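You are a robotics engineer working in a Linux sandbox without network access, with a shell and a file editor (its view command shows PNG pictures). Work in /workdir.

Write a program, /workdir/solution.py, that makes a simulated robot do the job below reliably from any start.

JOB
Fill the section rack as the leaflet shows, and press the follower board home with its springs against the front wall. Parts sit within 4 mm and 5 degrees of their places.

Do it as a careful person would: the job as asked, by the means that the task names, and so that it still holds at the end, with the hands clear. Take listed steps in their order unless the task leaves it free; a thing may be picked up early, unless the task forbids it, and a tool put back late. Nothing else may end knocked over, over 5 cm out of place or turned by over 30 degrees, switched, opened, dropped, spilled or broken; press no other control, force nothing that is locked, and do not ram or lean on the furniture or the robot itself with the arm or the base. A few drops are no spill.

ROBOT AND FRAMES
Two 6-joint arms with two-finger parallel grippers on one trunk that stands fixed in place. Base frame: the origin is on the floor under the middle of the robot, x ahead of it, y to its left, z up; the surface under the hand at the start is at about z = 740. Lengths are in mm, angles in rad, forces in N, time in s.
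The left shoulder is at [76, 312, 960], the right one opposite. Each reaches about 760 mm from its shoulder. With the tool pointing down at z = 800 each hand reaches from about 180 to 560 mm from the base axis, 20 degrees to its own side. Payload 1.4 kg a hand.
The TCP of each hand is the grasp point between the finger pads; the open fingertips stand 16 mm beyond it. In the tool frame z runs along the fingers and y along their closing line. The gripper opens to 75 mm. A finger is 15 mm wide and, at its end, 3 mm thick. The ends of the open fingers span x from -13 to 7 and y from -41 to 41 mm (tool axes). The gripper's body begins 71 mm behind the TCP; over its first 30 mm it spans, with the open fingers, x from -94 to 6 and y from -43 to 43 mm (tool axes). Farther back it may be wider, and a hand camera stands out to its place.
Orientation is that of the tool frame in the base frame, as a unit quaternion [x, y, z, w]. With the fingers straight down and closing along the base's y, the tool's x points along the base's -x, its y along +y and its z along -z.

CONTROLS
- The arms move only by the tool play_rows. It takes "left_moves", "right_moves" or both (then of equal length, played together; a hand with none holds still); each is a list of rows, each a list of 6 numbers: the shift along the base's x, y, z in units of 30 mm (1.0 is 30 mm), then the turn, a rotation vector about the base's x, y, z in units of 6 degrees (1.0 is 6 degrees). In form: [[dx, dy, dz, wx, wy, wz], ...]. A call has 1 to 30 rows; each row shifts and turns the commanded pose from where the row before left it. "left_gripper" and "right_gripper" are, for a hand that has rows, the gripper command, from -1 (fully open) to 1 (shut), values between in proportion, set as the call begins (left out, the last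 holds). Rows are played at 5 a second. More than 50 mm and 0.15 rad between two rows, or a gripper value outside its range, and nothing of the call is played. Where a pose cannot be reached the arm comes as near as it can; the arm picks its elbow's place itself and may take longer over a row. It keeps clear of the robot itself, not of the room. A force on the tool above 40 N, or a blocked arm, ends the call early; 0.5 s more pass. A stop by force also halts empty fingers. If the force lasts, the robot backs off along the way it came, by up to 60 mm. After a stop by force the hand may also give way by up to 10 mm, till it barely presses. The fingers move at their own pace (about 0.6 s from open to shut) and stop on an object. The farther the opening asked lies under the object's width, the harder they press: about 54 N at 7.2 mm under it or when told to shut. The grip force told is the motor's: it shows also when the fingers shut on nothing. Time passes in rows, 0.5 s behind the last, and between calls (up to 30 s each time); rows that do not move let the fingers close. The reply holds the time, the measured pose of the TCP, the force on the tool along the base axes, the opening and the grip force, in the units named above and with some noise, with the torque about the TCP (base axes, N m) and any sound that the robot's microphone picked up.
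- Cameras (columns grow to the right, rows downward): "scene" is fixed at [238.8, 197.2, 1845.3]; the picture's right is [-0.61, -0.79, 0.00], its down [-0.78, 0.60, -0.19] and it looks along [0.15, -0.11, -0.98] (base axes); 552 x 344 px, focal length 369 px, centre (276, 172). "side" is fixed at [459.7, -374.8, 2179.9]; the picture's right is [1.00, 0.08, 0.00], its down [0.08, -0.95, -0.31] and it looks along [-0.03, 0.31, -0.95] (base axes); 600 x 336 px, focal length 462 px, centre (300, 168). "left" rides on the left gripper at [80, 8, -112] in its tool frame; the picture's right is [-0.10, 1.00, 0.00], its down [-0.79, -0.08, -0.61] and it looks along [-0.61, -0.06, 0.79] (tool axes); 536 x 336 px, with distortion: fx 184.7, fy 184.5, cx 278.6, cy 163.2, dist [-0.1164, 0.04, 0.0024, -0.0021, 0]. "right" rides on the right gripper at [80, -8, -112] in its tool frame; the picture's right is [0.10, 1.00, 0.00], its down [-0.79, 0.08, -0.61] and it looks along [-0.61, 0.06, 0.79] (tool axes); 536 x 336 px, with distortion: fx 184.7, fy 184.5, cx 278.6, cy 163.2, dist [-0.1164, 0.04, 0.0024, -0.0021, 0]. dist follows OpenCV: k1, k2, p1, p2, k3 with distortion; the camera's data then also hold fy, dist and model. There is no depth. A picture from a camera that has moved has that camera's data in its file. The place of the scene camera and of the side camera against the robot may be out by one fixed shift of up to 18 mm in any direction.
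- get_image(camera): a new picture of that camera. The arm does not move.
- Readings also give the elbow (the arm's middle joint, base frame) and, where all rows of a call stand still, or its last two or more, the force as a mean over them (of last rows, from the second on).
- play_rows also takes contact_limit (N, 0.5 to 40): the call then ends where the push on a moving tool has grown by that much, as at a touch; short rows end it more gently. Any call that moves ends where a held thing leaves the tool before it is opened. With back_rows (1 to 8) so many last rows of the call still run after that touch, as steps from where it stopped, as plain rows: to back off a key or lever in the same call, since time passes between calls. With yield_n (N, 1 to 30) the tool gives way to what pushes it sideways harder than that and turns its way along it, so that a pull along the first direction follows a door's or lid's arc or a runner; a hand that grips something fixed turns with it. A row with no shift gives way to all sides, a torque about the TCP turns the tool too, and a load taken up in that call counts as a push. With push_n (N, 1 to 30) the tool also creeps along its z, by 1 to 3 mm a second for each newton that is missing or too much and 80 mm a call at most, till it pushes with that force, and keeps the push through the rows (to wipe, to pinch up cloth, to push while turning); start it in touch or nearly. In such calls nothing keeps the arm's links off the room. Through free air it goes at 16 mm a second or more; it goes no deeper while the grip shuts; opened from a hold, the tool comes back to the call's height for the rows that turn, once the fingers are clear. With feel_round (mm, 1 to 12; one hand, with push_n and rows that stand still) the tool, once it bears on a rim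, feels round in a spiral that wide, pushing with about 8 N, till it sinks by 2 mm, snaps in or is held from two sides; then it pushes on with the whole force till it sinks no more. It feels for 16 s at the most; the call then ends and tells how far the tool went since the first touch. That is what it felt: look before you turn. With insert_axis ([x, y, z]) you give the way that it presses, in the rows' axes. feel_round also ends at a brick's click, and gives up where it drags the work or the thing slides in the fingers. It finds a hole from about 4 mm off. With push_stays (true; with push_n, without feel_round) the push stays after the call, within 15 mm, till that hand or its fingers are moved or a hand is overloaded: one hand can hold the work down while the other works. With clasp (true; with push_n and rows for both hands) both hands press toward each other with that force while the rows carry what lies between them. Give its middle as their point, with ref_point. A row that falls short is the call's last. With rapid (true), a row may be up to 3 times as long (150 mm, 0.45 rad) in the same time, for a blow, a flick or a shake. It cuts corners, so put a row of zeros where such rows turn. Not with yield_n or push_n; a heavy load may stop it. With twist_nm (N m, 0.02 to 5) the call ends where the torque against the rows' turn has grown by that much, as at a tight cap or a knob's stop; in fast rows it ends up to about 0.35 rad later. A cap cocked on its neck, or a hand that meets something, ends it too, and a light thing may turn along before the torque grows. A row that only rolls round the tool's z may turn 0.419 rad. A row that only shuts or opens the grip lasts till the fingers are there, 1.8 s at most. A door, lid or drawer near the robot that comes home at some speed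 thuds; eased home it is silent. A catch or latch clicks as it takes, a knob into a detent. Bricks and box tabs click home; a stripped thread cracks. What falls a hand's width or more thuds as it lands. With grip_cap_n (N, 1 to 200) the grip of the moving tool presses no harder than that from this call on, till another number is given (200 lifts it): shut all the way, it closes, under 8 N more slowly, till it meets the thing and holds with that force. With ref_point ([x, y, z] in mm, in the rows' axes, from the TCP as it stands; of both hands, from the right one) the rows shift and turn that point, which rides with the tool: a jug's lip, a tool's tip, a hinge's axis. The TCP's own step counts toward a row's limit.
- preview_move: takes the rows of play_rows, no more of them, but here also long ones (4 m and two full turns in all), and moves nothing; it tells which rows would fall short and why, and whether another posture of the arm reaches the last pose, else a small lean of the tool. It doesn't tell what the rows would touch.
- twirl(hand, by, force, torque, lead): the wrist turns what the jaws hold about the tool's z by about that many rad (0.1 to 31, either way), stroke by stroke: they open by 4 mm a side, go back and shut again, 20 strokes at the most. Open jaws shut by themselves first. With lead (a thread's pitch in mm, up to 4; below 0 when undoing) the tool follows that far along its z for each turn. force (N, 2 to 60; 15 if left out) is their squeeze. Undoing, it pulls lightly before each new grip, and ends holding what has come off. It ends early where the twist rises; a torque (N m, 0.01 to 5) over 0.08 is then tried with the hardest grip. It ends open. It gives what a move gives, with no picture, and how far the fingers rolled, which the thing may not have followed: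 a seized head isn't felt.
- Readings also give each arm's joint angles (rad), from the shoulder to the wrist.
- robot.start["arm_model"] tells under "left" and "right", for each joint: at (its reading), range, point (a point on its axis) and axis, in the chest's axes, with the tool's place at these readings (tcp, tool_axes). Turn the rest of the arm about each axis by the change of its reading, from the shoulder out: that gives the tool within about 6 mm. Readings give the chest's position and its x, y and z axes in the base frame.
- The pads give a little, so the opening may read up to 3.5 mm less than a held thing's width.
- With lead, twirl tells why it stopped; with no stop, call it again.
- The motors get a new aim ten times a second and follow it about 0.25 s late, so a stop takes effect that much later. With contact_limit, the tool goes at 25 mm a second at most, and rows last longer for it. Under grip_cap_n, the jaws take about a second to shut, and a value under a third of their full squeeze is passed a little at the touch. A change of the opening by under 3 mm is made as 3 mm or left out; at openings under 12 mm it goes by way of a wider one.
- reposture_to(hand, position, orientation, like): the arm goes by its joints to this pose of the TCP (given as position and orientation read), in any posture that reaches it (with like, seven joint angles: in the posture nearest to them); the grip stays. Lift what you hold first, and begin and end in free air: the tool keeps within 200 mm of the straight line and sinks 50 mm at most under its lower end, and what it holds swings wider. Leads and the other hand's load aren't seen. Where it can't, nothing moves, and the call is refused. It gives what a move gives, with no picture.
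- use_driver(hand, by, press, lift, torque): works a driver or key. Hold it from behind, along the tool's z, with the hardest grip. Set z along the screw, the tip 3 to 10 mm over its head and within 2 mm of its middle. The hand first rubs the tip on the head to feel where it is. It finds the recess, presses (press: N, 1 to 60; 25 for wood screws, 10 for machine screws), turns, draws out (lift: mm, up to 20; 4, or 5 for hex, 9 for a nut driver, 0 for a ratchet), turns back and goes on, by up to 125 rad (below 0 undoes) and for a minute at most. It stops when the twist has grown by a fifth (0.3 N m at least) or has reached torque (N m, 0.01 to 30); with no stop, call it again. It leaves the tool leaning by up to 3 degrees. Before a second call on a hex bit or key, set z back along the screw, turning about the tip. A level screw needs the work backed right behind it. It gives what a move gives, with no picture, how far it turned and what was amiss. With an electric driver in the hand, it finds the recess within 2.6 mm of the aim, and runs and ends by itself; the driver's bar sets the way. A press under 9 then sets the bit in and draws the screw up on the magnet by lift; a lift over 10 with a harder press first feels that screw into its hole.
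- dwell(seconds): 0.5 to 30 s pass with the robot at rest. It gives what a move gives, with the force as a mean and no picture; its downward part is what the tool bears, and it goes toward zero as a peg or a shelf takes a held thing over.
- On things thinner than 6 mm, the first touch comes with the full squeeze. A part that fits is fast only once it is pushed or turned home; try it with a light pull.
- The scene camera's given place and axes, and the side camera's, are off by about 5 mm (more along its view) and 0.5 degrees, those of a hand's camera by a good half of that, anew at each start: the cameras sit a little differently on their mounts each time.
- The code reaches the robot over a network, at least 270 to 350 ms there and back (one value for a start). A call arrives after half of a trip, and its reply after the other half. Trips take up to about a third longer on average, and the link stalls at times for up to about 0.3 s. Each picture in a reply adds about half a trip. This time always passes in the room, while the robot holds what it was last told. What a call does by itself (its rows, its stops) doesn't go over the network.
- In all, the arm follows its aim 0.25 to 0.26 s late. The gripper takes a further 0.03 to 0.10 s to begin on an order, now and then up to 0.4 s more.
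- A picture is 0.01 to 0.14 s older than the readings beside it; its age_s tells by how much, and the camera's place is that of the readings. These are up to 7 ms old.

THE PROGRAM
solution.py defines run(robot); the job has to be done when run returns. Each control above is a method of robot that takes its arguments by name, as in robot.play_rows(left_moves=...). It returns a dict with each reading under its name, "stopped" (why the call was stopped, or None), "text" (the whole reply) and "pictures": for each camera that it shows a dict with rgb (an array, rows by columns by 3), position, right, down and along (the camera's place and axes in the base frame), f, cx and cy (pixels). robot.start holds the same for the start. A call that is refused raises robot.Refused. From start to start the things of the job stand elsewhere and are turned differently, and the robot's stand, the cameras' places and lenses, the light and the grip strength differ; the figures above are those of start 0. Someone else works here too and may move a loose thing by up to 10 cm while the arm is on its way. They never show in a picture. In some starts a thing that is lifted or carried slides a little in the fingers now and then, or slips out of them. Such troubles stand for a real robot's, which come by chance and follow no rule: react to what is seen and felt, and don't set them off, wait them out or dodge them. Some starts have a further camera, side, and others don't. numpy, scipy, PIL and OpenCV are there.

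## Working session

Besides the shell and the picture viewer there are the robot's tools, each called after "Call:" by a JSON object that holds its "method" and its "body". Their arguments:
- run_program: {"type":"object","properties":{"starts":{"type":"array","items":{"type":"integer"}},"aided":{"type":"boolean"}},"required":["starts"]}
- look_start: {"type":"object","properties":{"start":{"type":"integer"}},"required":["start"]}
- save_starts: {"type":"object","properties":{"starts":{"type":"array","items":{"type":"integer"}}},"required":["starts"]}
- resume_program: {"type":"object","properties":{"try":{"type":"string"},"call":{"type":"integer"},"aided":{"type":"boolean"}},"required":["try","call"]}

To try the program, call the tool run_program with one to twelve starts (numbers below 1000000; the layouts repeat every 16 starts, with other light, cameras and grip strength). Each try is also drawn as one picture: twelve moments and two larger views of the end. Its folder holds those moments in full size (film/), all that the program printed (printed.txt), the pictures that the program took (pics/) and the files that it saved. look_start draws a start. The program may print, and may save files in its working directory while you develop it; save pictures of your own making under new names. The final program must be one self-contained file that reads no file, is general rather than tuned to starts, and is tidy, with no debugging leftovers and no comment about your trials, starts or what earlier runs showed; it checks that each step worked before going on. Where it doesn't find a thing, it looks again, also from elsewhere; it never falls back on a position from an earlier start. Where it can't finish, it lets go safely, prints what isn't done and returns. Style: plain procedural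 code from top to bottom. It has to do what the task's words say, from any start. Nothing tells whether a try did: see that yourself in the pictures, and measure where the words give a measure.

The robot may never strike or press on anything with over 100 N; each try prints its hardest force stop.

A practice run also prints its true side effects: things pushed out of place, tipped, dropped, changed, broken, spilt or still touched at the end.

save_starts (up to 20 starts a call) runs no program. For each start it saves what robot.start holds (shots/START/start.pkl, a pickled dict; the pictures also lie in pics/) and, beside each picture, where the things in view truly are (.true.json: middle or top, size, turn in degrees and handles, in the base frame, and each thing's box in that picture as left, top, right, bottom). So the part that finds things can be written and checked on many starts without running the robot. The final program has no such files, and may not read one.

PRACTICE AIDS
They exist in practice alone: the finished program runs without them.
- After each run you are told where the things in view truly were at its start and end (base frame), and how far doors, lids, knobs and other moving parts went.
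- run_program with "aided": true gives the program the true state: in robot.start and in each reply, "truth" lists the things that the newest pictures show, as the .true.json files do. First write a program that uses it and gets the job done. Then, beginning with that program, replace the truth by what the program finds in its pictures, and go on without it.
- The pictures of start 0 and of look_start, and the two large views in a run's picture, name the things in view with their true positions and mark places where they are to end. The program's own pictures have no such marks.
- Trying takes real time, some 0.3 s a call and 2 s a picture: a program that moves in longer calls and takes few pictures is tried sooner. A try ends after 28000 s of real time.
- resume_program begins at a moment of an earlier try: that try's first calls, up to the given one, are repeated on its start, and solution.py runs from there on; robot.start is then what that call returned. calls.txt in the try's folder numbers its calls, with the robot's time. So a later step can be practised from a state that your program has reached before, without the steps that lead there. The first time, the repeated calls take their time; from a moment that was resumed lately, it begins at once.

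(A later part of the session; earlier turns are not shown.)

```bash
cd /workdir && wc -l src/*.py && cat build.sh && ls && cat src/10_geometry.py src/20_shapes.py
```

```text
  182 src/10_geometry.py
  143 src/20_shapes.py
  323 src/30_vision.py
  208 src/35_search.py
  129 src/40_motion.py
   97 src/50_paths.py
  308 src/60_plan.py
  177 src/65_handle.py
  183 src/70_insert.py
  178 src/80_job.py
  143 src/dbg.py
 2071 total
#!/bin/bash
# dev build: sources + helpers + the given run file
cat /workdir/src/[0-8]*.py /workdir/src/dbg.py "$@" > /workdir/solution.py
python3 -m py_compile /workdir/solution.py
__pycache__
aik.py
ba1.py
ba2.py
ba3.py
ba4.py
ba5.pkl
ba5.py
build.sh
core.py
e60.py
e61.py
e62.py
e63.py
e64.py
e65.py
e66.py
ed.py
ex
ex.py
fit5.pkl
kin.py
lib0.py
mont.py
pics
plan_draw.py
retr.py
runs
shots
solution.py
src
src_old
src_v2
src_v3
src_v4
src_v5
src_v6
start0
summ.py
t1.py
t10.py
t11.py
t12.py
t13.py
t14.py
t15.py
t16.py
t17.py
t18.py
t19.py
t2.py
t20.py
t21.py
t22.py
t3.py
t30.py
t31.py
t32.py
t33.py
t34.py
t35.py
t36.py
t37.py
t38.py
t39.py
t4.py
t40.py
t41.py
t42.py
t43.py
t44.py
t45.py
t46.py
t5.py
t50.py
t51.py
t52.py
t53.py
t54.py
t55.py
t56.py
t57.py
t58.py
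t59.py
t6.py
t7.py
t8.py
t9.py
v
vis0.py
from itertools import islice, product

import cv2
import numpy as np
from scipy.fft import fft2, ifft2
from scipy.ndimage import gaussian_filter
from scipy.spatial import cKDTree
from scipy.spatial.transform import Rotation

HANDS = ('left', 'right')
TABLE = 740.0
DOWN = np.diag([-1.0, 1.0, -1.0, 1.0])


class Trouble(Exception):
    """A step has not worked out."""


def need(condition, otherwise):
    if not condition:
        raise Trouble(otherwise)


# ---------------------------------------------------------------- poses

def pose(R=np.eye(3), p=(0, 0, 0)):
    M = np.eye(4)
    M[:3, :3], M[:3, 3] = R, p
    return M


def shift(x=0.0, y=0.0, z=0.0):
    return pose(p=(x, y, z))


def twist(v):
    """Pose from a shift (mm) and a rotation vector (rad)."""
    return pose(cv2.Rodrigues(np.array(v[3:], float))[0], v[:3])


def turn(x=0.0, y=0.0, z=0.0):
    """Pose from a rotation vector in degrees."""
    return twist(np.r_[0, 0, 0, np.radians([x, y, z])])


def about(axis, angles):
    """Poses turned about one axis (0, 1 or 2) by angles in rad."""
    M = np.zeros(np.shape(angles) + (4, 4)) + np.eye(4)
    a, b = (axis + 1) % 3, (axis + 2) % 3
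    M[..., a, a] = M[..., b, b] = np.cos(angles)
    M[..., b, a], M[..., a, b] = np.sin(angles), -np.sin(angles)
    return M


def untwist(M):
    return np.r_[M[:3, 3], Rotation.from_matrix(M[:3, :3]).as_rotvec()]


def inverse(M):
    return pose(M[:3, :3].T, -M[:3, :3].T @ M[:3, 3])


def carry(M):
    """The matrix that takes a twist in the frame M to the same motion as a twist in M's parent frame."""
    A = np.kron(np.eye(2), M[:3, :3])
    A[:3, 3:] = np.cross(M[:3, 3], M[:3, :3].T).T
    return A


def apply(M, points):
    return np.asarray(points, float) @ np.swapaxes(M[..., :3, :3], -1, -2) + M[..., None, :3, 3]


def spread_of(x, y, z, about_x, about_y, about_z):
    return np.r_[x, y, z, np.radians([about_x, about_y, about_z])]


def yaw_of(M):
    return np.degrees(np.arctan2(M[1, 0], M[0, 0]))


def upright(M, z):
    return shift(M[0, 3], M[1, 3], z) @ turn(z=yaw_of(M))


def grid(x0, x1, y0, y1, z0, z1, step=20.0):
    axes = [np.linspace(a, b, int(np.ceil((b - a) / step)) + 1) for a, b in ((x0, x1), (y0, y1), (z0, z1))]
    return np.stack(np.meshgrid(*axes), -1).reshape(-1, 3)


def between(A, B, step=10.0):
    """Poses on the straight way from A to B, without A."""
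    v = untwist(inverse(A) @ B)
    n = int(max(np.linalg.norm(v[:3]), 200 * np.linalg.norm(v[3:])) / step) + 1
    return np.array([A @ twist(v * k / n) for k in range(1, n + 1)])


# ---------------------------------------------------------------- arms

SIDE = {'left': 1, 'right': -1}
Q_LOW = np.array([-2.583, -1.536, 0.035, -1.536, 0.035, -2.059])
Q_HIGH = np.array([3.019, 2.059, 3.054, 1.536, 3.107, 2.059])
UPPER_ARM, FOREARM, FOREARM_BEND = 264.0, np.hypot(245, 60), np.arctan2(60, 245)
WRIST_LINK, WRIST_TO_TCP = 74.0, np.array([44.0, 0.0, 166.35])


def other(hand):
    return HANDS[hand == 'left']


def shoulder(hand):
    return np.array([60.0, 300.0 * SIDE[hand], 960.0])


def forward(hand, q):
    """Tool poses for joint angles (..., 6)."""
    s, q = SIDE[hand], np.asarray(q, float)
    heading, fore = -s * q[..., 0], q[..., 1] + q[..., 2] - FOREARM_BEND
    lean = np.pi - q[..., 1] - q[..., 2] - q[..., 3]
    r = 20 + UPPER_ARM * np.sin(q[..., 1]) + FOREARM * np.sin(fore) + WRIST_LINK * np.sin(lean)
    z = UPPER_ARM * np.cos(q[..., 1]) + FOREARM * np.cos(fore) - WRIST_LINK * np.cos(lean)
    M = about(2, heading) @ about(1, -lean) @ about(0, s * (q[..., 4] - np.pi / 2)) @ about(2, s * q[..., 5]) @ DOWN
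    M[..., :3, 3] = (np.stack([r * np.cos(heading), r * np.sin(heading), z], -1)
                     + shoulder(hand) + M[..., :3, :3] @ WRIST_TO_TCP)
    return M


def backward(hand, M):
    """Joint angles for tool poses (..., 4, 4); the elbow is past its end where they are too far."""
    s, R = SIDE[hand], M[..., :3, :3]
    w = M[..., :3, 3] - R @ WRIST_TO_TCP - shoulder(hand)
    heading = np.arctan2(w[..., 1], w[..., 0])
    c, n, d = np.cos(heading), np.sin(heading), R[..., 2]
    lean = np.arctan2(d[..., 0] * c + d[..., 1] * n, -d[..., 2])
    r = np.hypot(w[..., 0], w[..., 1]) - 20 - WRIST_LINK * np.sin(lean)
    z = w[..., 2] + WRIST_LINK * np.cos(lean)
    bend = np.arccos(np.clip((r * r + z * z - UPPER_ARM ** 2 - FOREARM ** 2) / (2 * UPPER_ARM * FOREARM), -1, 1))
    q2 = np.arctan2(r, z) - np.arctan2(FOREARM * np.sin(bend), UPPER_ARM + FOREARM * np.cos(bend))
    q3 = np.where(bend > 0.2, bend + FOREARM_BEND, -1.0)
    q4 = np.pi - lean - q2 - bend - FOREARM_BEND
    q5 = np.pi / 2 + s * np.arcsin(np.clip(d[..., 1] * c - d[..., 0] * n, -1, 1))
    x0 = np.stack([-np.cos(lean) * c, -np.cos(lean) * n, -np.sin(lean)], -1)
    q6 = -s * np.arctan2((np.cross(x0, R[..., 0]) * d).sum(-1), (x0 * R[..., 0]).sum(-1))
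    return np.stack([-s * heading, q2, q3, q4, q5, q6], -1)


def slack(q):
    """How far (rad) the joints are from their nearest end."""
    return np.minimum(q - Q_LOW, Q_HIGH - q).min(-1)


def loads(q):
    """The arm's own weight on shoulder, elbow and wrist, each about 1 when stretched out."""
    upper, fore, hand = np.sin(q[..., 1]), np.sin(q[..., 1] + q[..., 2] - 0.15), np.sin(q[..., 1:4].sum(-1))
    return np.stack([0.55 * upper + 0.4 * fore + 0.1 * hand, 0.8 * fore + 0.25 * hand, hand], -1)


# An arm's calibration: where the hand truly is, against what the motors read.
OFFSET, SAG, BASE, MOUNT, TRIM = slice(0, 6), slice(6, 9), slice(9, 15), slice(15, 21), slice(21, 27)
TRIM_SPREAD = spread_of(0.6, 0.6, 0.6, 0.2, 0.2, 0.2)
ARM_SPREAD = np.r_[np.radians([0.6, 0.8, 0.8, 3.5, 2.5, 3.0]), np.radians([0.5] * 3), spread_of(12, 8, 4, 0.4, 0.6, 0.1),
                   spread_of(2, 2, 3, 0.3, 0.3, 0.3), TRIM_SPREAD]


def joint_error(cal, q):
    error = np.zeros_like(q) + cal[OFFSET]
    error[..., 1:4] += cal[SAG] * (loads(q) - [0.6, 0.7, 0.0])
    return error


def base_of(hand, cal):
    return shift(*shoulder(hand)) @ twist(cal[BASE]) @ shift(*-shoulder(hand))


def true_tool(hand, cal, q):
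    return base_of(hand, cal) @ forward(hand, q + joint_error(cal, q)) @ twist(cal[TRIM])


def joints_for(hand, cal, M):
    """Motor angles that put the tool truly at M."""
    q = backward(hand, inverse(base_of(hand, cal)) @ M @ inverse(twist(cal[TRIM])))
    return q - joint_error(cal, q - cal[OFFSET])


# ---------------------------------------------------------------- shapes
# Each thing has its origin in the middle of its foot, x along its length and z up.
# The rack's x runs along the separators and its front wall is at -y. The follower's springs are at its -y.

RACK_HEIGHT, RACK_FLOOR, RACK_INNER = 116.0, 6.0, (109.0, 114.0)
SLOTS = (62.4, 11.0, -40.4)
HALF = {'rack': (121, 125), 'separator': (113, 1), 'follower': (108, 5), 'stand': (118, 40),
        'section': (54, 24), 'tipped section': (54, 24), 'lying section': (54, 54)}
HEIGHT = {'rack': RACK_HEIGHT, 'separator': 88.0, 'follower': 108.0,
          'section': 108.0, 'tipped section': 108.0, 'lying section': 48.0}
FOOT = {kind: TABLE + 8 * (kind in ('separator', 'follower')) for kind in HEIGHT}
NOTCH = 19.4
PLAIN, TOP, GROOVE = 0, 1, 2

# A finger from its tip back: z, thickness and the x of its slanted edge, in the tool frame.
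FINGER = np.array([(16, 2.5, -3), (0, 6.5, -9), (-20, 12.5, -25), (-40, 20.5, -43), (-52, 24, -60), (-62, 24, -94)])


def box(x0, x1, y0, y1, z0, z1):
    return [(x0, y0, z0), (x1, y1, z1)]


def outline(x, y, z, style):
    """A level rectangle, run so that its inside lies to the left."""
    c = [(-x, -y, z), (x, -y, z), (x, y, z), (-x, y, z)]
    return [(c[k], c[(k + 1) % 4], style) for k in range(4)]


def shape_of(kind):
    """Edges (from, to, style) and solid boxes of a thing."""
    (x, y), h = HALF[kind], HEIGHT[kind]
    edges = outline(x, y, 0, PLAIN) + [((s * x, t * y, 0), (s * x, t * y, h), PLAIN) for s in (-1, 1) for t in (-1, 1)]
    boxes = [box(-x, x, -y, y, 0, h)]
    if kind == 'rack':
        a, b = RACK_INNER
        edges += outline(x, y, h, TOP) + [(q, p, style) for p, q, style in outline(a, b, h, TOP)]
        boxes = [box(-x, -a, -y, y, 0, h), box(a, x, -y, y, 0, h), box(-a, a, -y, -b, 0, h), box(-a, a, b, y, 0, h),
                 box(-14, 14, -b, b, 0, RACK_FLOOR), box(-a, -93, -b, b, 0, RACK_FLOOR), box(93, a, -b, b, 0, RACK_FLOOR)]
        for s in (-1, 1):
            edges += [((s * 14, -s * b, RACK_FLOOR), (s * 14, s * b, RACK_FLOOR), TOP),
                      ((s * 93, s * b, RACK_FLOOR), (s * 93, -s * b, RACK_FLOOR), TOP),
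                      ((16, s * b, 0), (91, s * b, 0), PLAIN), ((-16, s * b, 0), (-91, s * b, 0), PLAIN)]
            edges += [((s * a, slot, 22), (s * a, slot, h - 8), GROOVE) for slot in SLOTS]
    elif kind == 'section':
        edges = [e for e in edges if e[0][0] == e[1][0]]
        boxes = [box(-x, x, -NOTCH, NOTCH, 0, h), box(-x, -46, -y, y, 0, h), box(46, x, -y, y, 0, h)]
        for s in (-1, 1):
            edges += [((s * x, -s * y, h), (s * x, s * y, h), TOP),
                      ((s * 36, s * NOTCH, h), (-s * 36, s * NOTCH, h), TOP),
                      ((s * 53, s * y, h), (s * 47, s * y, h), TOP), ((-s * 47, s * y, h), (-s * 53, s * y, h), TOP),
                      ((s * 36, s * NOTCH, 0), (-s * 36, s * NOTCH, 0), PLAIN)]
    elif kind == 'tipped section':
        edges = outline(x, y, 0, PLAIN) + outline(x, y, h, TOP)
        edges += [((s * x, t * NOTCH, 18), (s * x, t * NOTCH, h - 18), PLAIN) for s in (-1, 1) for t in (-1, 1)]
        boxes = [box(-x, x, -NOTCH, NOTCH, 0, h), box(-x, x, -y, y, 0, 8), box(-x, x, -y, y, h - 8, h)]
    elif kind == 'lying section':
        edges = [e for e in edges if e[0][0] == e[1][0]]
        boxes = [box(-x, x, -y, y, 0, 24), box(-x, -51, -y, y, 0, h), box(51, x, -y, y, 0, h),
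                 box(-x, x, -y, -51, 0, 24 + NOTCH), box(-x, x, 51, y, 0, 24 + NOTCH)]
        edges += outline(51, 51, 24.3, PLAIN)
        for s in (-1, 1):
            edges += [((s * x, -s * y, h), (s * x, s * y, h), TOP),
                      ((s * 36, s * y, 24 + NOTCH), (-s * 36, s * y, 24 + NOTCH), TOP),
                      ((s * 36, s * y, 24 - NOTCH), (-s * 36, s * y, 24 - NOTCH), PLAIN)]
    else:
        edges += outline(x, y, h, TOP)
    return edges, boxes


def sampled(kind, step=5.0):
    """Points along the edges of a thing with their directions and styles, and its boxes."""
    edges, boxes = shape_of(kind)
    points, along, styles, numbers = [], [], [], []
    for number, (p, q, style) in enumerate(edges):
        d = np.subtract(q, p)
        n = max(2, int(np.linalg.norm(d) / step))
        points += [p + d * (k + 0.5) / n for k in range(n)]
        along += [d / np.linalg.norm(d)] * n
        styles += [style] * n
        numbers += [number] * n
    return {'points': np.array(points), 'along': np.array(along), 'style': np.array(styles),
            'edge': np.array(numbers), 'boxes': np.array(boxes, float)}


SHAPES = {kind: sampled(kind) for kind in HEIGHT}


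def finger_points(side, opening):
    return np.array([(x, side * (opening / 2 + y), z) for z, thick, back in FINGER
                     for x in (back, 7) for y in (0, thick)], float)


def hand_boxes(opening):
    w = opening / 2
    return np.array([box(-94, 8, -46, 46, -220, -62), box(60, 102, -28, 28, -133, -89), box(-10, 7, -w - 7, w + 7, -5, 16),
                     box(-30, 7, -w - 14, w + 14, -25, -5), box(-62, 7, -w - 24, w + 24, -62, -25)], float)


BODY = np.r_[grid(-94, 8, -46, 46, -101, -62), grid(55, 107, -33, 33, -138, -84), grid(-80, -8, -36, 36, -200, -125, 40)]
CORNERS = [(x, s * y, z) for s in (-1, 1)
           for x, y, z in ((102, 28, -133), (102, 28, -89), (-94, 46, -62), (-25, 42, -20), (0, 32, 16), (-80, 0, -200))]


def hand_points(opening):
    z = np.linspace(16, -62, 27)
    thick, back = (np.interp(-z, -FINGER[:, 0], FINGER[:, k]) for k in (1, 2))
    return np.concatenate([BODY] + [np.c_[7 + (back - 7) * u, side * (opening / 2 + thick * v), z]
                                    for side in (-1, 1) for u, v in ((0, 0), (0, 1), (0.5, 0.5), (1, 0))])


def body_room(hand, q):
    """How far the hand and its camera keep from the robot's shoulders and from the wider deck below them."""
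    X = apply(forward(hand, q), CORNERS)
    return np.minimum(np.maximum(X[..., 0] - 170, X[..., 2] - 910), X[..., 0] - 110).min(-1)


def thing_points(kind):
    (x, y), h = HALF[kind], HEIGHT[kind]
    return grid(-x, x, -y, y, 0, h, 15.0)


def foot_points(kind):
    x, y = HALF[kind]
    return grid(-x, x, -y, y, 0, 0, 15.0)


def clearance(points, solids):
    """Least distance of points (..., n, 3) from the table and from solids (kind, pose); below 0 inside."""
    least = points[..., 2].min(-1) - TABLE
    for kind, M in solids:
        local = apply(inverse(M), points)
        for low, high in SHAPES[kind]['boxes']:
            out = np.abs(local - (low + high) / 2) - (high - low) / 2
            least = np.minimum(least, (np.linalg.norm(np.maximum(out, 0), axis=-1) + np.minimum(out.max(-1), 0)).min(-1))
    return least


def gap(points, kind, M):
    """Least level distance of points (..., n, 3) from the ground that a thing covers."""
    out = np.abs(apply(inverse(M), points)[..., :2]) - HALF[kind]
    return np.linalg.norm(np.maximum(out, 0), axis=-1).min(-1)
```

```bash
cd /workdir && cat src/30_vision.py src/35_search.py
```

```text
# ---------------------------------------------------------------- pictures

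def project(view, X):
    """Pixels of points in the camera's frame, and their derivatives by those points."""
    z = np.maximum(X[:, 2], 1.0)
    x, y = X[:, 0] / z, X[:, 1] / z
    k1, k2, p1, p2, k3 = view['dist']
    r2 = np.minimum(x * x + y * y, 9.0)
    g, dg = 1 + r2 * (k1 + r2 * (k2 + r2 * k3)), 2 * (k1 + r2 * (2 * k2 + 3 * r2 * k3))
    uv = np.c_[x * g + 2 * p1 * x * y + p2 * (r2 + 2 * x * x), y * g + p1 * (r2 + 2 * y * y) + 2 * p2 * x * y]
    a, b, c = g + dg * x * x, dg * x * y, g + dg * y * y
    D = np.stack([np.c_[a, b, -a * x - b * y], np.c_[b, c, -b * x - c * y]], 1) / z[:, None, None]
    return uv * view['focal'] + view['centre'], D * view['focal'][:, None]


def camera_of(picture):
    axes = np.array([picture['right'], picture['down'], picture['along']]).T
    return pose(Rotation.from_matrix(axes).as_matrix(), picture['position'])


def smoothed(rgb):
    image = cv2.GaussianBlur(rgb.astype(np.float32), (0, 0), 0.6)
    return image * (190 / np.percentile(image, 97))


def make_view(W, hand, picture):
    """A hand camera's picture with the arms' joints and the pixels that its own gripper leaves free."""
    joints = dict(W['joints'])
    joints[hand] = backward(hand, camera_of(picture) @ inverse(W['mount'][hand]))
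    view = {'hand': hand, 'joints': joints, 'opening': dict(W['opening']), 'rgb': picture['rgb'],
            'image': smoothed(picture['rgb']), 'dist': picture['dist'], 'focal': np.array([picture['f'], picture['fy']]),
            'centre': np.array([picture['cx'], picture['cy']]) - 0.5}
    free = np.ones(view['image'].shape[:2], np.uint8)
    body = [(x, y, z) for x in (-40, 8) for y in (-46, 46) for z in (-62, -125)]
    to_camera = inverse(W['mount'][hand] @ twist(W['cal'][hand][MOUNT]))
    for points in (finger_points(-1, W['opening'][hand]), finger_points(1, W['opening'][hand]), body):
        uv = project(view, apply(to_camera, points))[0]
        cv2.fillConvexPoly(free, cv2.convexHull(np.round(uv).astype(np.int32)), 0)
    view['free'] = cv2.erode(free, np.ones((7, 7), np.uint8), borderValue=0)
    return view


def pixels_at(image, uv):
    u, v = np.clip(uv + 0.5, 0, np.subtract(image.shape[1::-1], 1)).astype(int).T
    return image[v, u]


def is_free(view, uv):
    return pixels_at(view['free'], uv) > 0


def is_hidden(points, eye, solids, beyond=1.0):
    """Which rays from the eye meet one of the solids (boxes, pose) before they reach their points."""
    hidden = np.zeros(len(points), bool)
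    for boxes, M in solids:
        back = inverse(M)
        start = apply(back, [eye])
        ray = (apply(back, points) - start + 1e-9).T[:, None]
        t0, t1 = (boxes[:, 0] + 0.2 - start).T[..., None] / ray, (boxes[:, 1] - 0.2 - start).T[..., None] / ray
        enter, leave = np.minimum(t0, t1).max(0), np.maximum(t0, t1).min(0)
        hidden |= ((enter < leave) & (leave > 0) & (enter < beyond)).any(0)
    return hidden


def is_doubled(uv, normal, length, owner, edge):
    """Which points of a thing fall on another of its edges that shows at a larger scale."""
    a, b = cKDTree(uv).query_pairs(6, output_type='ndarray').T
    same = ((owner[a] == owner[b]) & (edge[a] != edge[b]) & (np.abs((normal[a] * normal[b]).sum(1)) > 0.95)
            & (np.abs(((uv[a] - uv[b]) * normal[a]).sum(1)) < 1))
    return np.isin(np.arange(len(uv)), np.where(length[a] < length[b], a, b)[same])


def find_edges(view, uv, normal, style, reach):
    """Offset (px) of the likeliest picture edge along each normal, and a weight for it."""
    steps = np.arange(-np.ceil(reach.max()) - 2.5, np.ceil(reach.max()) + 2.6, 0.5)
    colour = 0
    for aside in (-1.2, 0, 1.2):
        xy = uv[:, None] + normal[:, None] * steps[:, None] + aside * (normal[:, ::-1] * [1, -1])[:, None]
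        xy = xy.astype(np.float32)
        colour = colour + cv2.remap(view['image'], xy[..., 0], xy[..., 1], cv2.INTER_LINEAR,
                                    borderMode=cv2.BORDER_REPLICATE) / 3
    change = colour[:, 6:-2] - colour[:, 2:-6]
    strength = np.linalg.norm(change, axis=2)
    strength = np.where(((style == TOP) & (reach > 3))[:, None] & (change[..., 0] > 0), 0.25 * strength, strength)
    groove = 1.5 * (colour[:, :-8, 0] + colour[:, 8:, 0] - 2 * colour[:, 4:-4, 0])
    strength = np.where((style == GROOVE)[:, None], np.maximum(groove, 0), strength)
    steps = steps[5:-5]
    before, here, after = strength[:, :-2], strength[:, 1:-1], strength[:, 2:]
    score = ((here >= before) & (here > after) & (np.abs(steps) <= reach[:, None])) * np.minimum(here, 40)
    score = score * np.exp(-(steps / reach[:, None]) ** 2)
    at = np.arange(len(uv)), score.argmax(1)
    fine = 0.25 * (before[at] - after[at]) / np.minimum(before[at] - 2 * here[at] + after[at], -1e-6)
    return steps[at[1]] + np.clip(fine, -0.25, 0.25), np.clip((here[at] - 5) / 14, 0, 1) * (score[at] > 0)


# ---------------------------------------------------------------- the estimate of arms and things
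# One Kalman filter holds both arms' calibrations and the poses of all things. A held thing's pose is
# kept in its tool's frame.

ARM_AT = {'left': slice(0, 27), 'right': slice(27, 54)}


def standing(kind, mm, degrees):
    """How unsure the pose of a thing is that stands on the table or in its stand."""
    sway = {'separator': 1.5, 'follower': 0.8}.get(kind, 0.05)
    return spread_of(mm, mm, 0.1, sway, 0.05, degrees)


def unsettle(W, things, frame, spread):
    """Allow for these things having moved together, by a twist of a frame given beside their poses."""
    A = np.zeros((len(W['cov']), 6))
    for thing in things:
        A[thing['at']] = carry(inverse(thing['pose']) @ frame) * spread
    W['cov'] = W['cov'] + A @ A.T


def put_at(W, thing, M, spread, frame=None):
    """Forget what was known of a thing's pose."""
    thing['pose'] = M
    W['cov'][thing['at'], :] = W['cov'][:, thing['at']] = 0
    unsettle(W, [thing], M if frame is None else frame, spread)


def add_thing(W, kind, M, spread):
    n = len(W['cov'])
    W['cov'] = np.pad(W['cov'], (0, 6))
    thing = {'at': slice(n, n + 6), 'kind': kind, 'hand': None, 'place': None, 'seen': (0, 0.0)}
    put_at(W, thing, M, spread)
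    W['things'].append(thing)
    return thing


def forget(W, things):
    kept = [t for t in W['things'] if t not in things]
    at = np.r_[tuple(ARM_AT.values()) + tuple(t['at'] for t in kept)]
    W['things'], W['cov'] = kept, W['cov'][np.ix_(at, at)]
    for number, thing in enumerate(kept):
        thing['at'] = slice(54 + 6 * number, 60 + 6 * number)


def rack_of(W):
    return W['things'][0]


def held_by(W, hand):
    return next((t for t in W['things'] if t['hand'] == hand), None)


def free_hands(W):
    return [hand for hand in HANDS if not held_by(W, hand)]


def placed(W):
    return [t for t in W['things'] if t['place'] is not None and not t['hand']]


def loose(W, kind=None):
    return [t for t in W['things'][1:] if t['place'] is None and not t['hand'] and kind in (None, t['kind'])]


def moved_to(W, thing, M, spread):
    """Note that a standing thing is now at about M. The rack takes its parts along."""
    things = [thing] + placed(W) * (thing['kind'] == 'rack')
    motion = twist(untwist(M @ inverse(thing['pose'])))
    for t in things:
        t['pose'] = motion @ t['pose']
    unsettle(W, things, M, spread)


def tool_of(W, hand):
    return true_tool(hand, W['cal'][hand], W['joints'][hand])


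def pose_of(W, thing):
    return tool_of(W, thing['hand']) @ thing['pose'] if thing['hand'] else thing['pose']


def eye_of(W, view):
    hand = view['hand']
    cal = W['cal'][hand]
    return true_tool(hand, cal, view['joints'][hand]) @ W['mount'][hand] @ twist(cal[MOUNT])


def tool_slopes(hand, cal, q):
    """The tool's twist in its own frame per unit of each calibration value."""
    moved = inverse(true_tool(hand, cal, q)) @ np.array([true_tool(hand, cal + d, q) for d in np.eye(len(cal)) * 1e-5])
    return np.c_[moved[:, :3, 3], moved[:, 2, 1], moved[:, 0, 2], moved[:, 1, 0]].T / 1e-5


def slopes_in(M, points, pull):
    """Change of pull . point per twist of the frame M, for points that ride in it."""
    local = pull @ M[:3, :3]
    return np.c_[local, np.cross(apply(inverse(M), points), local)]


def edge_points(W, view, things, dx):
    """The edge points of things that a view should show, with the estimate moved by dx."""
    hand = view['hand']
    if 'slopes' not in view:
        view['slopes'] = {h: tool_slopes(h, W['cal'][h], view['joints'][h]) for h in HANDS}
    cal = {h: W['cal'][h] + dx[ARM_AT[h]] for h in HANDS}
    tools = {h: true_tool(h, cal[h], view['joints'][h]) for h in HANDS}
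    eye = tools[hand] @ W['mount'][hand] @ twist(cal[hand][MOUNT])
    poses = {id(t): tools.get(t['hand'], np.eye(4)) @ t['pose'] @ twist(dx[t['at']]) for t in W['things']}
    frames = [poses[id(t)] for t in things]
    shapes = [SHAPES[t['kind']] for t in things]
    owner = np.repeat(np.arange(len(things)), [len(shape['edge']) for shape in shapes])
    points = np.concatenate([apply(M, shape['points']) for M, shape in zip(frames, shapes)])
    along = np.concatenate([shape['along'] @ M[:3, :3].T for M, shape in zip(frames, shapes)])
    style, edge = (np.concatenate([shape[key] for shape in shapes]) for key in ('style', 'edge'))
    X = apply(inverse(eye), points)
    uv, D = project(view, X)
    tangent = np.einsum('nij,nj->ni', D, along @ eye[:3, :3])
    length = np.linalg.norm(tangent, axis=1)
    keep = (X[:, 2] > 20) & (length > 0.15) & is_free(view, uv)
    solids = [(SHAPES[t['kind']]['boxes'], poses[id(t)]) for t in W['things']]
    solids += [(hand_boxes(view['opening'][h]), tools[h]) for h in HANDS if h != hand]
    keep[keep] = ~is_hidden(points[keep], eye[:3, 3], solids)
    for number, t in enumerate(things):
        if t['kind'] == 'separator':
            # of a thin board's twin edges only the outline counts, and its ends don't when it is seen edge-on
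            if abs(apply(inverse(frames[number]), [eye[:3, 3]])[0, 1]) < 30:
                keep &= (owner != number) | (np.abs(along @ frames[number][:3, 0]) > 0.9)
            mine = keep & (owner == number)
            keep[mine] = ~is_hidden(points[mine], eye[:3, 3], [(shapes[number]['boxes'], frames[number])], np.inf)
    normal = tangent[:, ::-1] * [-1, 1] / (length[:, None] + 1e-9)
    keep[keep] = ~is_doubled(uv[keep], normal[keep], length[keep], owner[keep], edge[keep])
    points, owner, normal = points[keep], owner[keep], normal[keep]
    pull = np.einsum('ni,nij->nj', normal, D[keep]) @ eye[:3, :3].T
    J = np.zeros((len(points), len(dx)))
    J[:, ARM_AT[hand]] = -slopes_in(tools[hand], points, pull) @ view['slopes'][hand]
    J[:, ARM_AT[hand]][:, MOUNT] = -slopes_in(eye, points, pull)
    for number, t in enumerate(things):
        mine, carrier = owner == number, t['hand']
        if carrier:
            J[mine, ARM_AT[carrier]] += slopes_in(tools[carrier], points[mine], pull[mine]) @ view['slopes'][carrier]
        J[mine, t['at']] = slopes_in(frames[number], points[mine], pull[mine])
    return uv[keep], normal, style[keep], J, owner, edge[keep]


def fit(W, views, things, dx, reaches):
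    """Move the estimate until the things' edges lie on those of the views.

    Returns the move, the new covariance, and each thing's count of points and share of matched ones."""
    prior = np.linalg.inv(W['cov'])
    for limit in reaches:
        rows = []
        for view in views:
            uv, normal, style, J, owner, edge = edge_points(W, view, things, dx)
            if len(uv):
                doubt = np.sqrt(((J @ W['cov']) * J).sum(1))
                reach = np.clip(3 * doubt + 1, 2, limit)
                offset, weight = find_edges(view, uv, normal, style, reach)
                # points of one edge share their errors
                _, group, size = np.unique(owner * 100 + edge, return_inverse=True, return_counts=True)
                rows.append((J, offset, weight, owner, reach, 1 / (0.25 + 0.06 * size[group])))
        if not rows:
            return dx, W['cov'], [(0, 0.0)] * len(things)
        J, offset, weight, owner, reach, trust = (np.concatenate(column) for column in zip(*rows))
        step = np.zeros_like(dx)
        for _ in range(4):
            w = trust * weight / (1 + ((offset - J @ step) / (reach / 3)) ** 2)
            information = prior + J.T @ (J * w[:, None])
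            step = np.linalg.solve(information, J.T @ (w * offset) - prior @ dx)
        dx = dx + step
    match = np.minimum(2 * weight, 1) * np.exp(-(offset - J @ step) ** 2)
    seen = [(int((owner == k).sum()), match[owner == k].sum() / max(1, (owner == k).sum())) for k in range(len(things))]
    return dx, np.linalg.inv(information), seen


def age_trims(W, joints):
    """The small remainder of an arm's calibration holds only near the posture where it was seen."""
    for hand in HANDS:
        keep = np.exp(-0.03 - np.linalg.norm(joints[hand] - W['trimmed_at'][hand]) / 0.4)
        at = slice(ARM_AT[hand].start + TRIM.start, ARM_AT[hand].stop)
        W['cal'][hand][TRIM] *= keep
        W['cov'][at, :] *= keep
        W['cov'][:, at] *= keep
        W['cov'][at, at] += np.diag((1 - keep ** 2) * TRIM_SPREAD ** 2)
    W['trimmed_at'] = joints


def merit(seen):
    return sum(count * (share - 0.3) for count, share in seen)


def is_seen(thing, least=0.45):
    count, share = thing['seen']
    return count >= 15 and share > least


def update(W, views, things, tries=1):
    """Take views of one moment into the estimate. Things that don't show where expected are left out."""
    age_trims(W, views[0]['joints'])
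    root = np.linalg.cholesky(W['cov'])
    starts = [root @ W['random'].normal(size=len(root)) * (k > 0) for k in range(tries)]
    dx, cov, seen = max((fit(W, views, things, start, (14, 9, 6, 4, 2.5, 2)) for start in starts),
                        key=lambda result: merit(result[2]))
    for thing, result in zip(things, seen):
        thing['seen'] = result
    good = [t for t in things if is_seen(t)]
    if good:
        dx, cov, _ = fit(W, views, good, dx, (2.5, 2))
        W['cov'] = (cov + cov.T) / 2
        for hand in HANDS:
            W['cal'][hand] += dx[ARM_AT[hand]]
        for thing in W['things']:
            thing['pose'] = thing['pose'] @ twist(dx[thing['at']])
    return merit(seen)


def fork(W):
    """A copy of the estimate to try something on."""
    return dict(W, cal={hand: W['cal'][hand].copy() for hand in HANDS}, cov=W['cov'].copy(),
                things=[dict(thing) for thing in W['things']])


def adopt(W, trial):
    for thing, copy in zip(W['things'], trial['things']):
        thing.update(copy)
    W.update(trial, things=W['things'])


# ---------------------------------------------------------------- finding things

CELL = 2.0
AREA = np.stack(np.meshgrid(np.arange(100, 868, CELL), np.arange(-640, 640, CELL)), -1)
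COUNT = {'separator': 3, 'section': 8, 'follower': 1}
APART = {'rack': (0, 0), 'separator': (123, 11), 'follower': (118, 15),
         'section': (54, 24), 'tipped section': (54, 24), 'lying section': (40, 40)}


def edges_in(image, faint):
    """A picture's edges as numbers under 1 with the doubled direction of their slope as phase."""
    step = ((cv2.Sobel(image, -1, 1, 0) + 1j * cv2.Sobel(image, -1, 0, 1)) ** 2).sum(-1)
    return step / (np.abs(step) + faint ** 2)


def likeness(W, views, kind, poses):
    """How well the edges of a thing at each of many poses lie on those of the views, to within some 2 mm."""
    points, along, total = SHAPES[kind]['points'][::2], SHAPES[kind]['along'][::2], 0
    for view in views:
        M = inverse(eye_of(W, view)) @ poses
        X = apply(M, points).reshape(-1, 3)
        uv, D = project(view, X)
        way = np.einsum('nij,nj->ni', D, (along @ M[:, :3, :3].swapaxes(1, 2)).reshape(-1, 3)) @ [1, 1j]
        blur = 1.2 * view['focal'][0] / np.linalg.norm(X[::50], axis=1).mean()
        edges = gaussian_filter(edges_in(view['image'], 45), blur) * view['free']
        match = -(pixels_at(edges, uv) * np.conj(way / (np.abs(way) + 0.1)) ** 2).real * (X[:, 2] > 20)
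        total = total + match.reshape(len(poses), -1).mean(1)
    return total


def apart(kind, poses, M):
    """How far the corners of a thing at each of the poses are from where they are at M."""
    x, y = HALF[kind]
    corners = [(x, y, 0), (-x, -y, 0), (x, -y, HEIGHT[kind]), (-x, y, HEIGHT[kind])]
    return np.linalg.norm(apply(poses, corners) - apply(M, corners), axis=-1).max(-1)


def likeliest(W, views, kind, poses):
    """The numbers of up to three poses that match the views best and differ from each other."""
    scores, found = likeness(W, views, kind, poses), []
    least = 0.85 * scores.max()
    while len(found) < 3 and scores.max() > least:
        found.append(scores.argmax())
        scores[apart(kind, poses, poses[found[-1]]) < 7] = -np.inf
    return found


def edge_map(W, views, kind):
    """Edges at the height of a thing's top, summed over views, with their doubled direction as phase.

    A separator's top is a thin light line."""
    points = np.c_[AREA.reshape(-1, 2), np.full(AREA.size // 2, FOOT[kind] + HEIGHT[kind])]
    edges, cover = 0, 0
    for view in views:
        X = apply(inverse(eye_of(W, view)), points)
        uv = project(view, X)[0]
        sharp = np.clip((620 - np.linalg.norm(X, axis=1)) / 200, 0, 1) * (X[:, 2] > 20) * is_free(view, uv)
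        uv, sharp = uv.reshape(AREA.shape).astype(np.float32), sharp.reshape(AREA.shape[:2])
        image = cv2.remap(view['image'], uv[..., 0], uv[..., 1], cv2.INTER_LINEAR)
        found = edges_in(image, 90)
        if kind == 'separator':
            red, line = image[..., 0], 0
            for way in np.exp(1j * np.arange(8) * np.pi / 8):
                sides = [cv2.warpAffine(red, np.c_[np.eye(2), [d * way.real, d * way.imag]], red.shape[::-1]) for d in (-2, 2)]
                line = line + np.maximum(red - np.maximum(*sides), 0) * way ** 2
            found = 0.5 * found + line / (np.abs(line) + 12)
        edges, cover = edges + sharp * found, cover + sharp
    return edges / (cover + 1)


def footprint(kind, M, margin):
    """The cells of the search area that a thing covers."""
    return (np.abs((AREA - M[:2, 3]) @ M[:2, :2]) < np.add(HALF[kind], margin)).all(-1)


def candidates(W, views, kind, count, blur=0.5):
    """The (score, pose) where the top of a further standing thing best matches the views."""
    edges = gaussian_filter(edge_map(W, views, kind), blur).astype(np.complex64)
    for thing in W['things']:
        edges[footprint(thing['kind'], pose_of(W, thing), 4)] = 0
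    shape = sampled(kind, CELL)
    top = (shape['style'] == TOP) & (shape['points'][:, 2] > HEIGHT[kind] - 5)
    points, along = shape['points'][top], shape['along'][top]
    weight = np.ones(len(points)) / len(points)
    if kind == 'separator':
        # a mere line must end where the board does
        beyond = np.array([(s * x, 0, 0) for s in (-1, 1) for x in np.arange(120, 160, CELL)])
        points, along = np.r_[points, beyond], np.r_[along, 0 * beyond + [1, 0, 0]]
        weight = np.r_[weight, np.full(len(beyond), -0.7 / len(beyond))]
    edges, best, yaws = fft2(edges), np.zeros(edges.shape), np.zeros(edges.shape)
    for yaw in np.arange(0, 90 if kind == 'rack' else 180, 4 if 'section' in kind else 1.5):
        cells, way = np.round(apply(turn(z=yaw), points) / CELL).astype(int), apply(turn(z=yaw), along)
        template = np.zeros(edges.shape, np.complex64)
        np.add.at(template, (cells[:, 1], cells[:, 0]), -weight * (way[:, 0] + 1j * way[:, 1]) ** 2)
        score = ifft2(edges * np.conj(fft2(template))).real
        best, yaws = np.maximum(best, score), np.where(score > best, yaw, yaws)
    found = []
    for _ in range(count):
        at = np.unravel_index(best.argmax(), best.shape)
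        found.append((best[at], shift(*AREA[at], FOOT[kind]) @ turn(z=yaws[at])))
        best[footprint(kind, found[-1][1], APART[kind])] = 0
    return found


def best_guess(W, views, guesses):
    """That of several (kind, pose) whose edges match the views best. A tipped section needs a clear lead."""
    merits = []
    for kind, M in guesses:
        trial = fork(W)
        thing = add_thing(trial, kind, M, standing(kind, 1, 0.3) * (1 if kind == 'rack' else 3))
        seen = fit(trial, views, [thing], np.zeros(len(trial['cov'])), (8, 5, 3, 2.5, 2))[2]
        merits.append(merit(seen) * (0.8 if kind == 'tipped section' else 1))
    return guesses[np.argmax(merits)]


def find_rack(W, views):
    """Find the rack with cameras that are still far off, and calibrate them on it."""
    seeds = []
    for view in views:
        for _, M in candidates(W, [view], 'rack', 2, 2.0):
            for angle in (0, 90):
                trial = fork(W)
                rack = add_thing(trial, 'rack', M @ turn(z=angle), standing('rack', 40, 5))
                seeds.append((update(trial, [view], [rack]), view, trial))
    _, first, trial = max(seeds, key=lambda seed: seed[0])
    rack, shown = rack_of(trial), set()
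    rest = [view for view in views if view is not first]
    rest.sort(key=lambda view: (view['hand'] != first['hand'], -len(edge_points(trial, view, [rack], 0 * trial['cov'][0])[0])))
    for view in rest:
        if update(trial, [view], [rack], 6 if view['hand'] in shown else 24) > 100:
            shown.add(view['hand'])
    if len(shown) < 2:
        return False
    # only the slots tell the rack's front from its back
    _, M = best_guess(dict(trial, things=[]), views, [('rack', rack['pose'] @ turn(z=angle)) for angle in (0, 180)])
    put_at(trial, rack, M, standing('rack', 1, 0.3))
    W.update(trial)
    return True


def shown_in(W, views, things):
    """Take views one by one into the estimate, and tell which things any of them shows well."""
    shown = []
    for view in views:
        update(W, [view], things, 2)
        shown += [t for t in things if is_seen(t, 0.6) and t not in shown]
    return shown


def find_rack_again(W, views):
    """Look for the rack at its last place and then all over the table. It may have parts in it."""
    rack = rack_of(W)
    for M in [rack['pose']] + [M for _, M in candidates(dict(W, things=[]), views, 'rack', 3, 1.5)]:
        trial = fork(W)
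        M = M @ turn(z=90 * round(yaw_of(inverse(M) @ rack['pose']) / 90))
        moved_to(trial, rack_of(trial), M, standing('rack', 4, 2))
        dx, _, seen = fit(trial, views, [rack_of(trial)], np.zeros(len(W['cov'])), (10, 7, 5, 3, 2.5, 2))
        if seen[0][1] > 0.55:
            moved_to(W, rack, M @ twist(dx[rack['at']]), standing('rack', 2, 1))
            return True
    return False


def spring_sign(W, views, M):
    """How clearly the views show two dark springs on the -y face of a follower at M; below 0 on a plain face."""
    springs = apply(M, [(x, -13, z) for x in (-66, 66) for z in (55, 65, 75)])
    board = apply(M, [(x, -5.5, z) for x in (-25, 25) for z in (55, 65, 75)])
    solids = [(SHAPES[t['kind']]['boxes'], t['pose']) for t in W['things']]
    ratios = []
    for view in views:
        eye = eye_of(W, view)
        if apply(inverse(M), [eye[:3, 3]])[0, 1] < -60:
            red, shown = [], True
            for points in (springs, board):
                X = apply(inverse(eye), points)
                uv = project(view, X)[0].astype(np.float32)
                red.append(cv2.remap(view['image'], uv[None, :, 0], uv[None, :, 1], cv2.INTER_LINEAR)[0, :, 0])
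                shown = shown & (X[:, 2] > 20) & is_free(view, uv) & ~is_hidden(points, eye[:3, 3], solids)
            ratios += list((red[0] / (red[1] + 1))[shown])
    return 0.8 - np.median(ratios) if len(ratios) > 3 else 0.0


def identified(W, views, kind, M):
    """The (kind, pose) of a part whose top has been found; the top alone doesn't tell how it is turned."""
    if kind == 'follower':
        return kind, max(M, M @ turn(z=180), key=lambda N: spring_sign(W, views, N))
    if kind == 'lying section':
        return best_guess(W, views, [(kind, M), (kind, M @ turn(z=90))])
    if kind == 'separator':
        return kind, M
    return best_guess(W, views, [('section', M), ('tipped section', M)])


def find_parts(W, views):
    """Find anew all parts that aren't in the rack. Returns whether none is missing."""
    forget(W, loose(W))
    for kind, least in (('section', 0.42), ('follower', 0.45), ('separator', 0.3), ('tipped section', 0.42),
                        ('lying section', 0.3)):
        part = kind.split()[-1]
        missing = COUNT[part] - sum(t['kind'].endswith(part) for t in W['things'])
        tops = [M for score, M in candidates(W, views, kind, missing) if score > least] if missing else []
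        found = [identified(W, views, kind, M) for M in tops]
        things = [add_thing(W, kind, M, standing(kind, 4, 2)) for kind, M in found]
        if things and part != 'separator':
            shown_in(W, views, things)
    return len(W['things']) > sum(COUNT.values())
```

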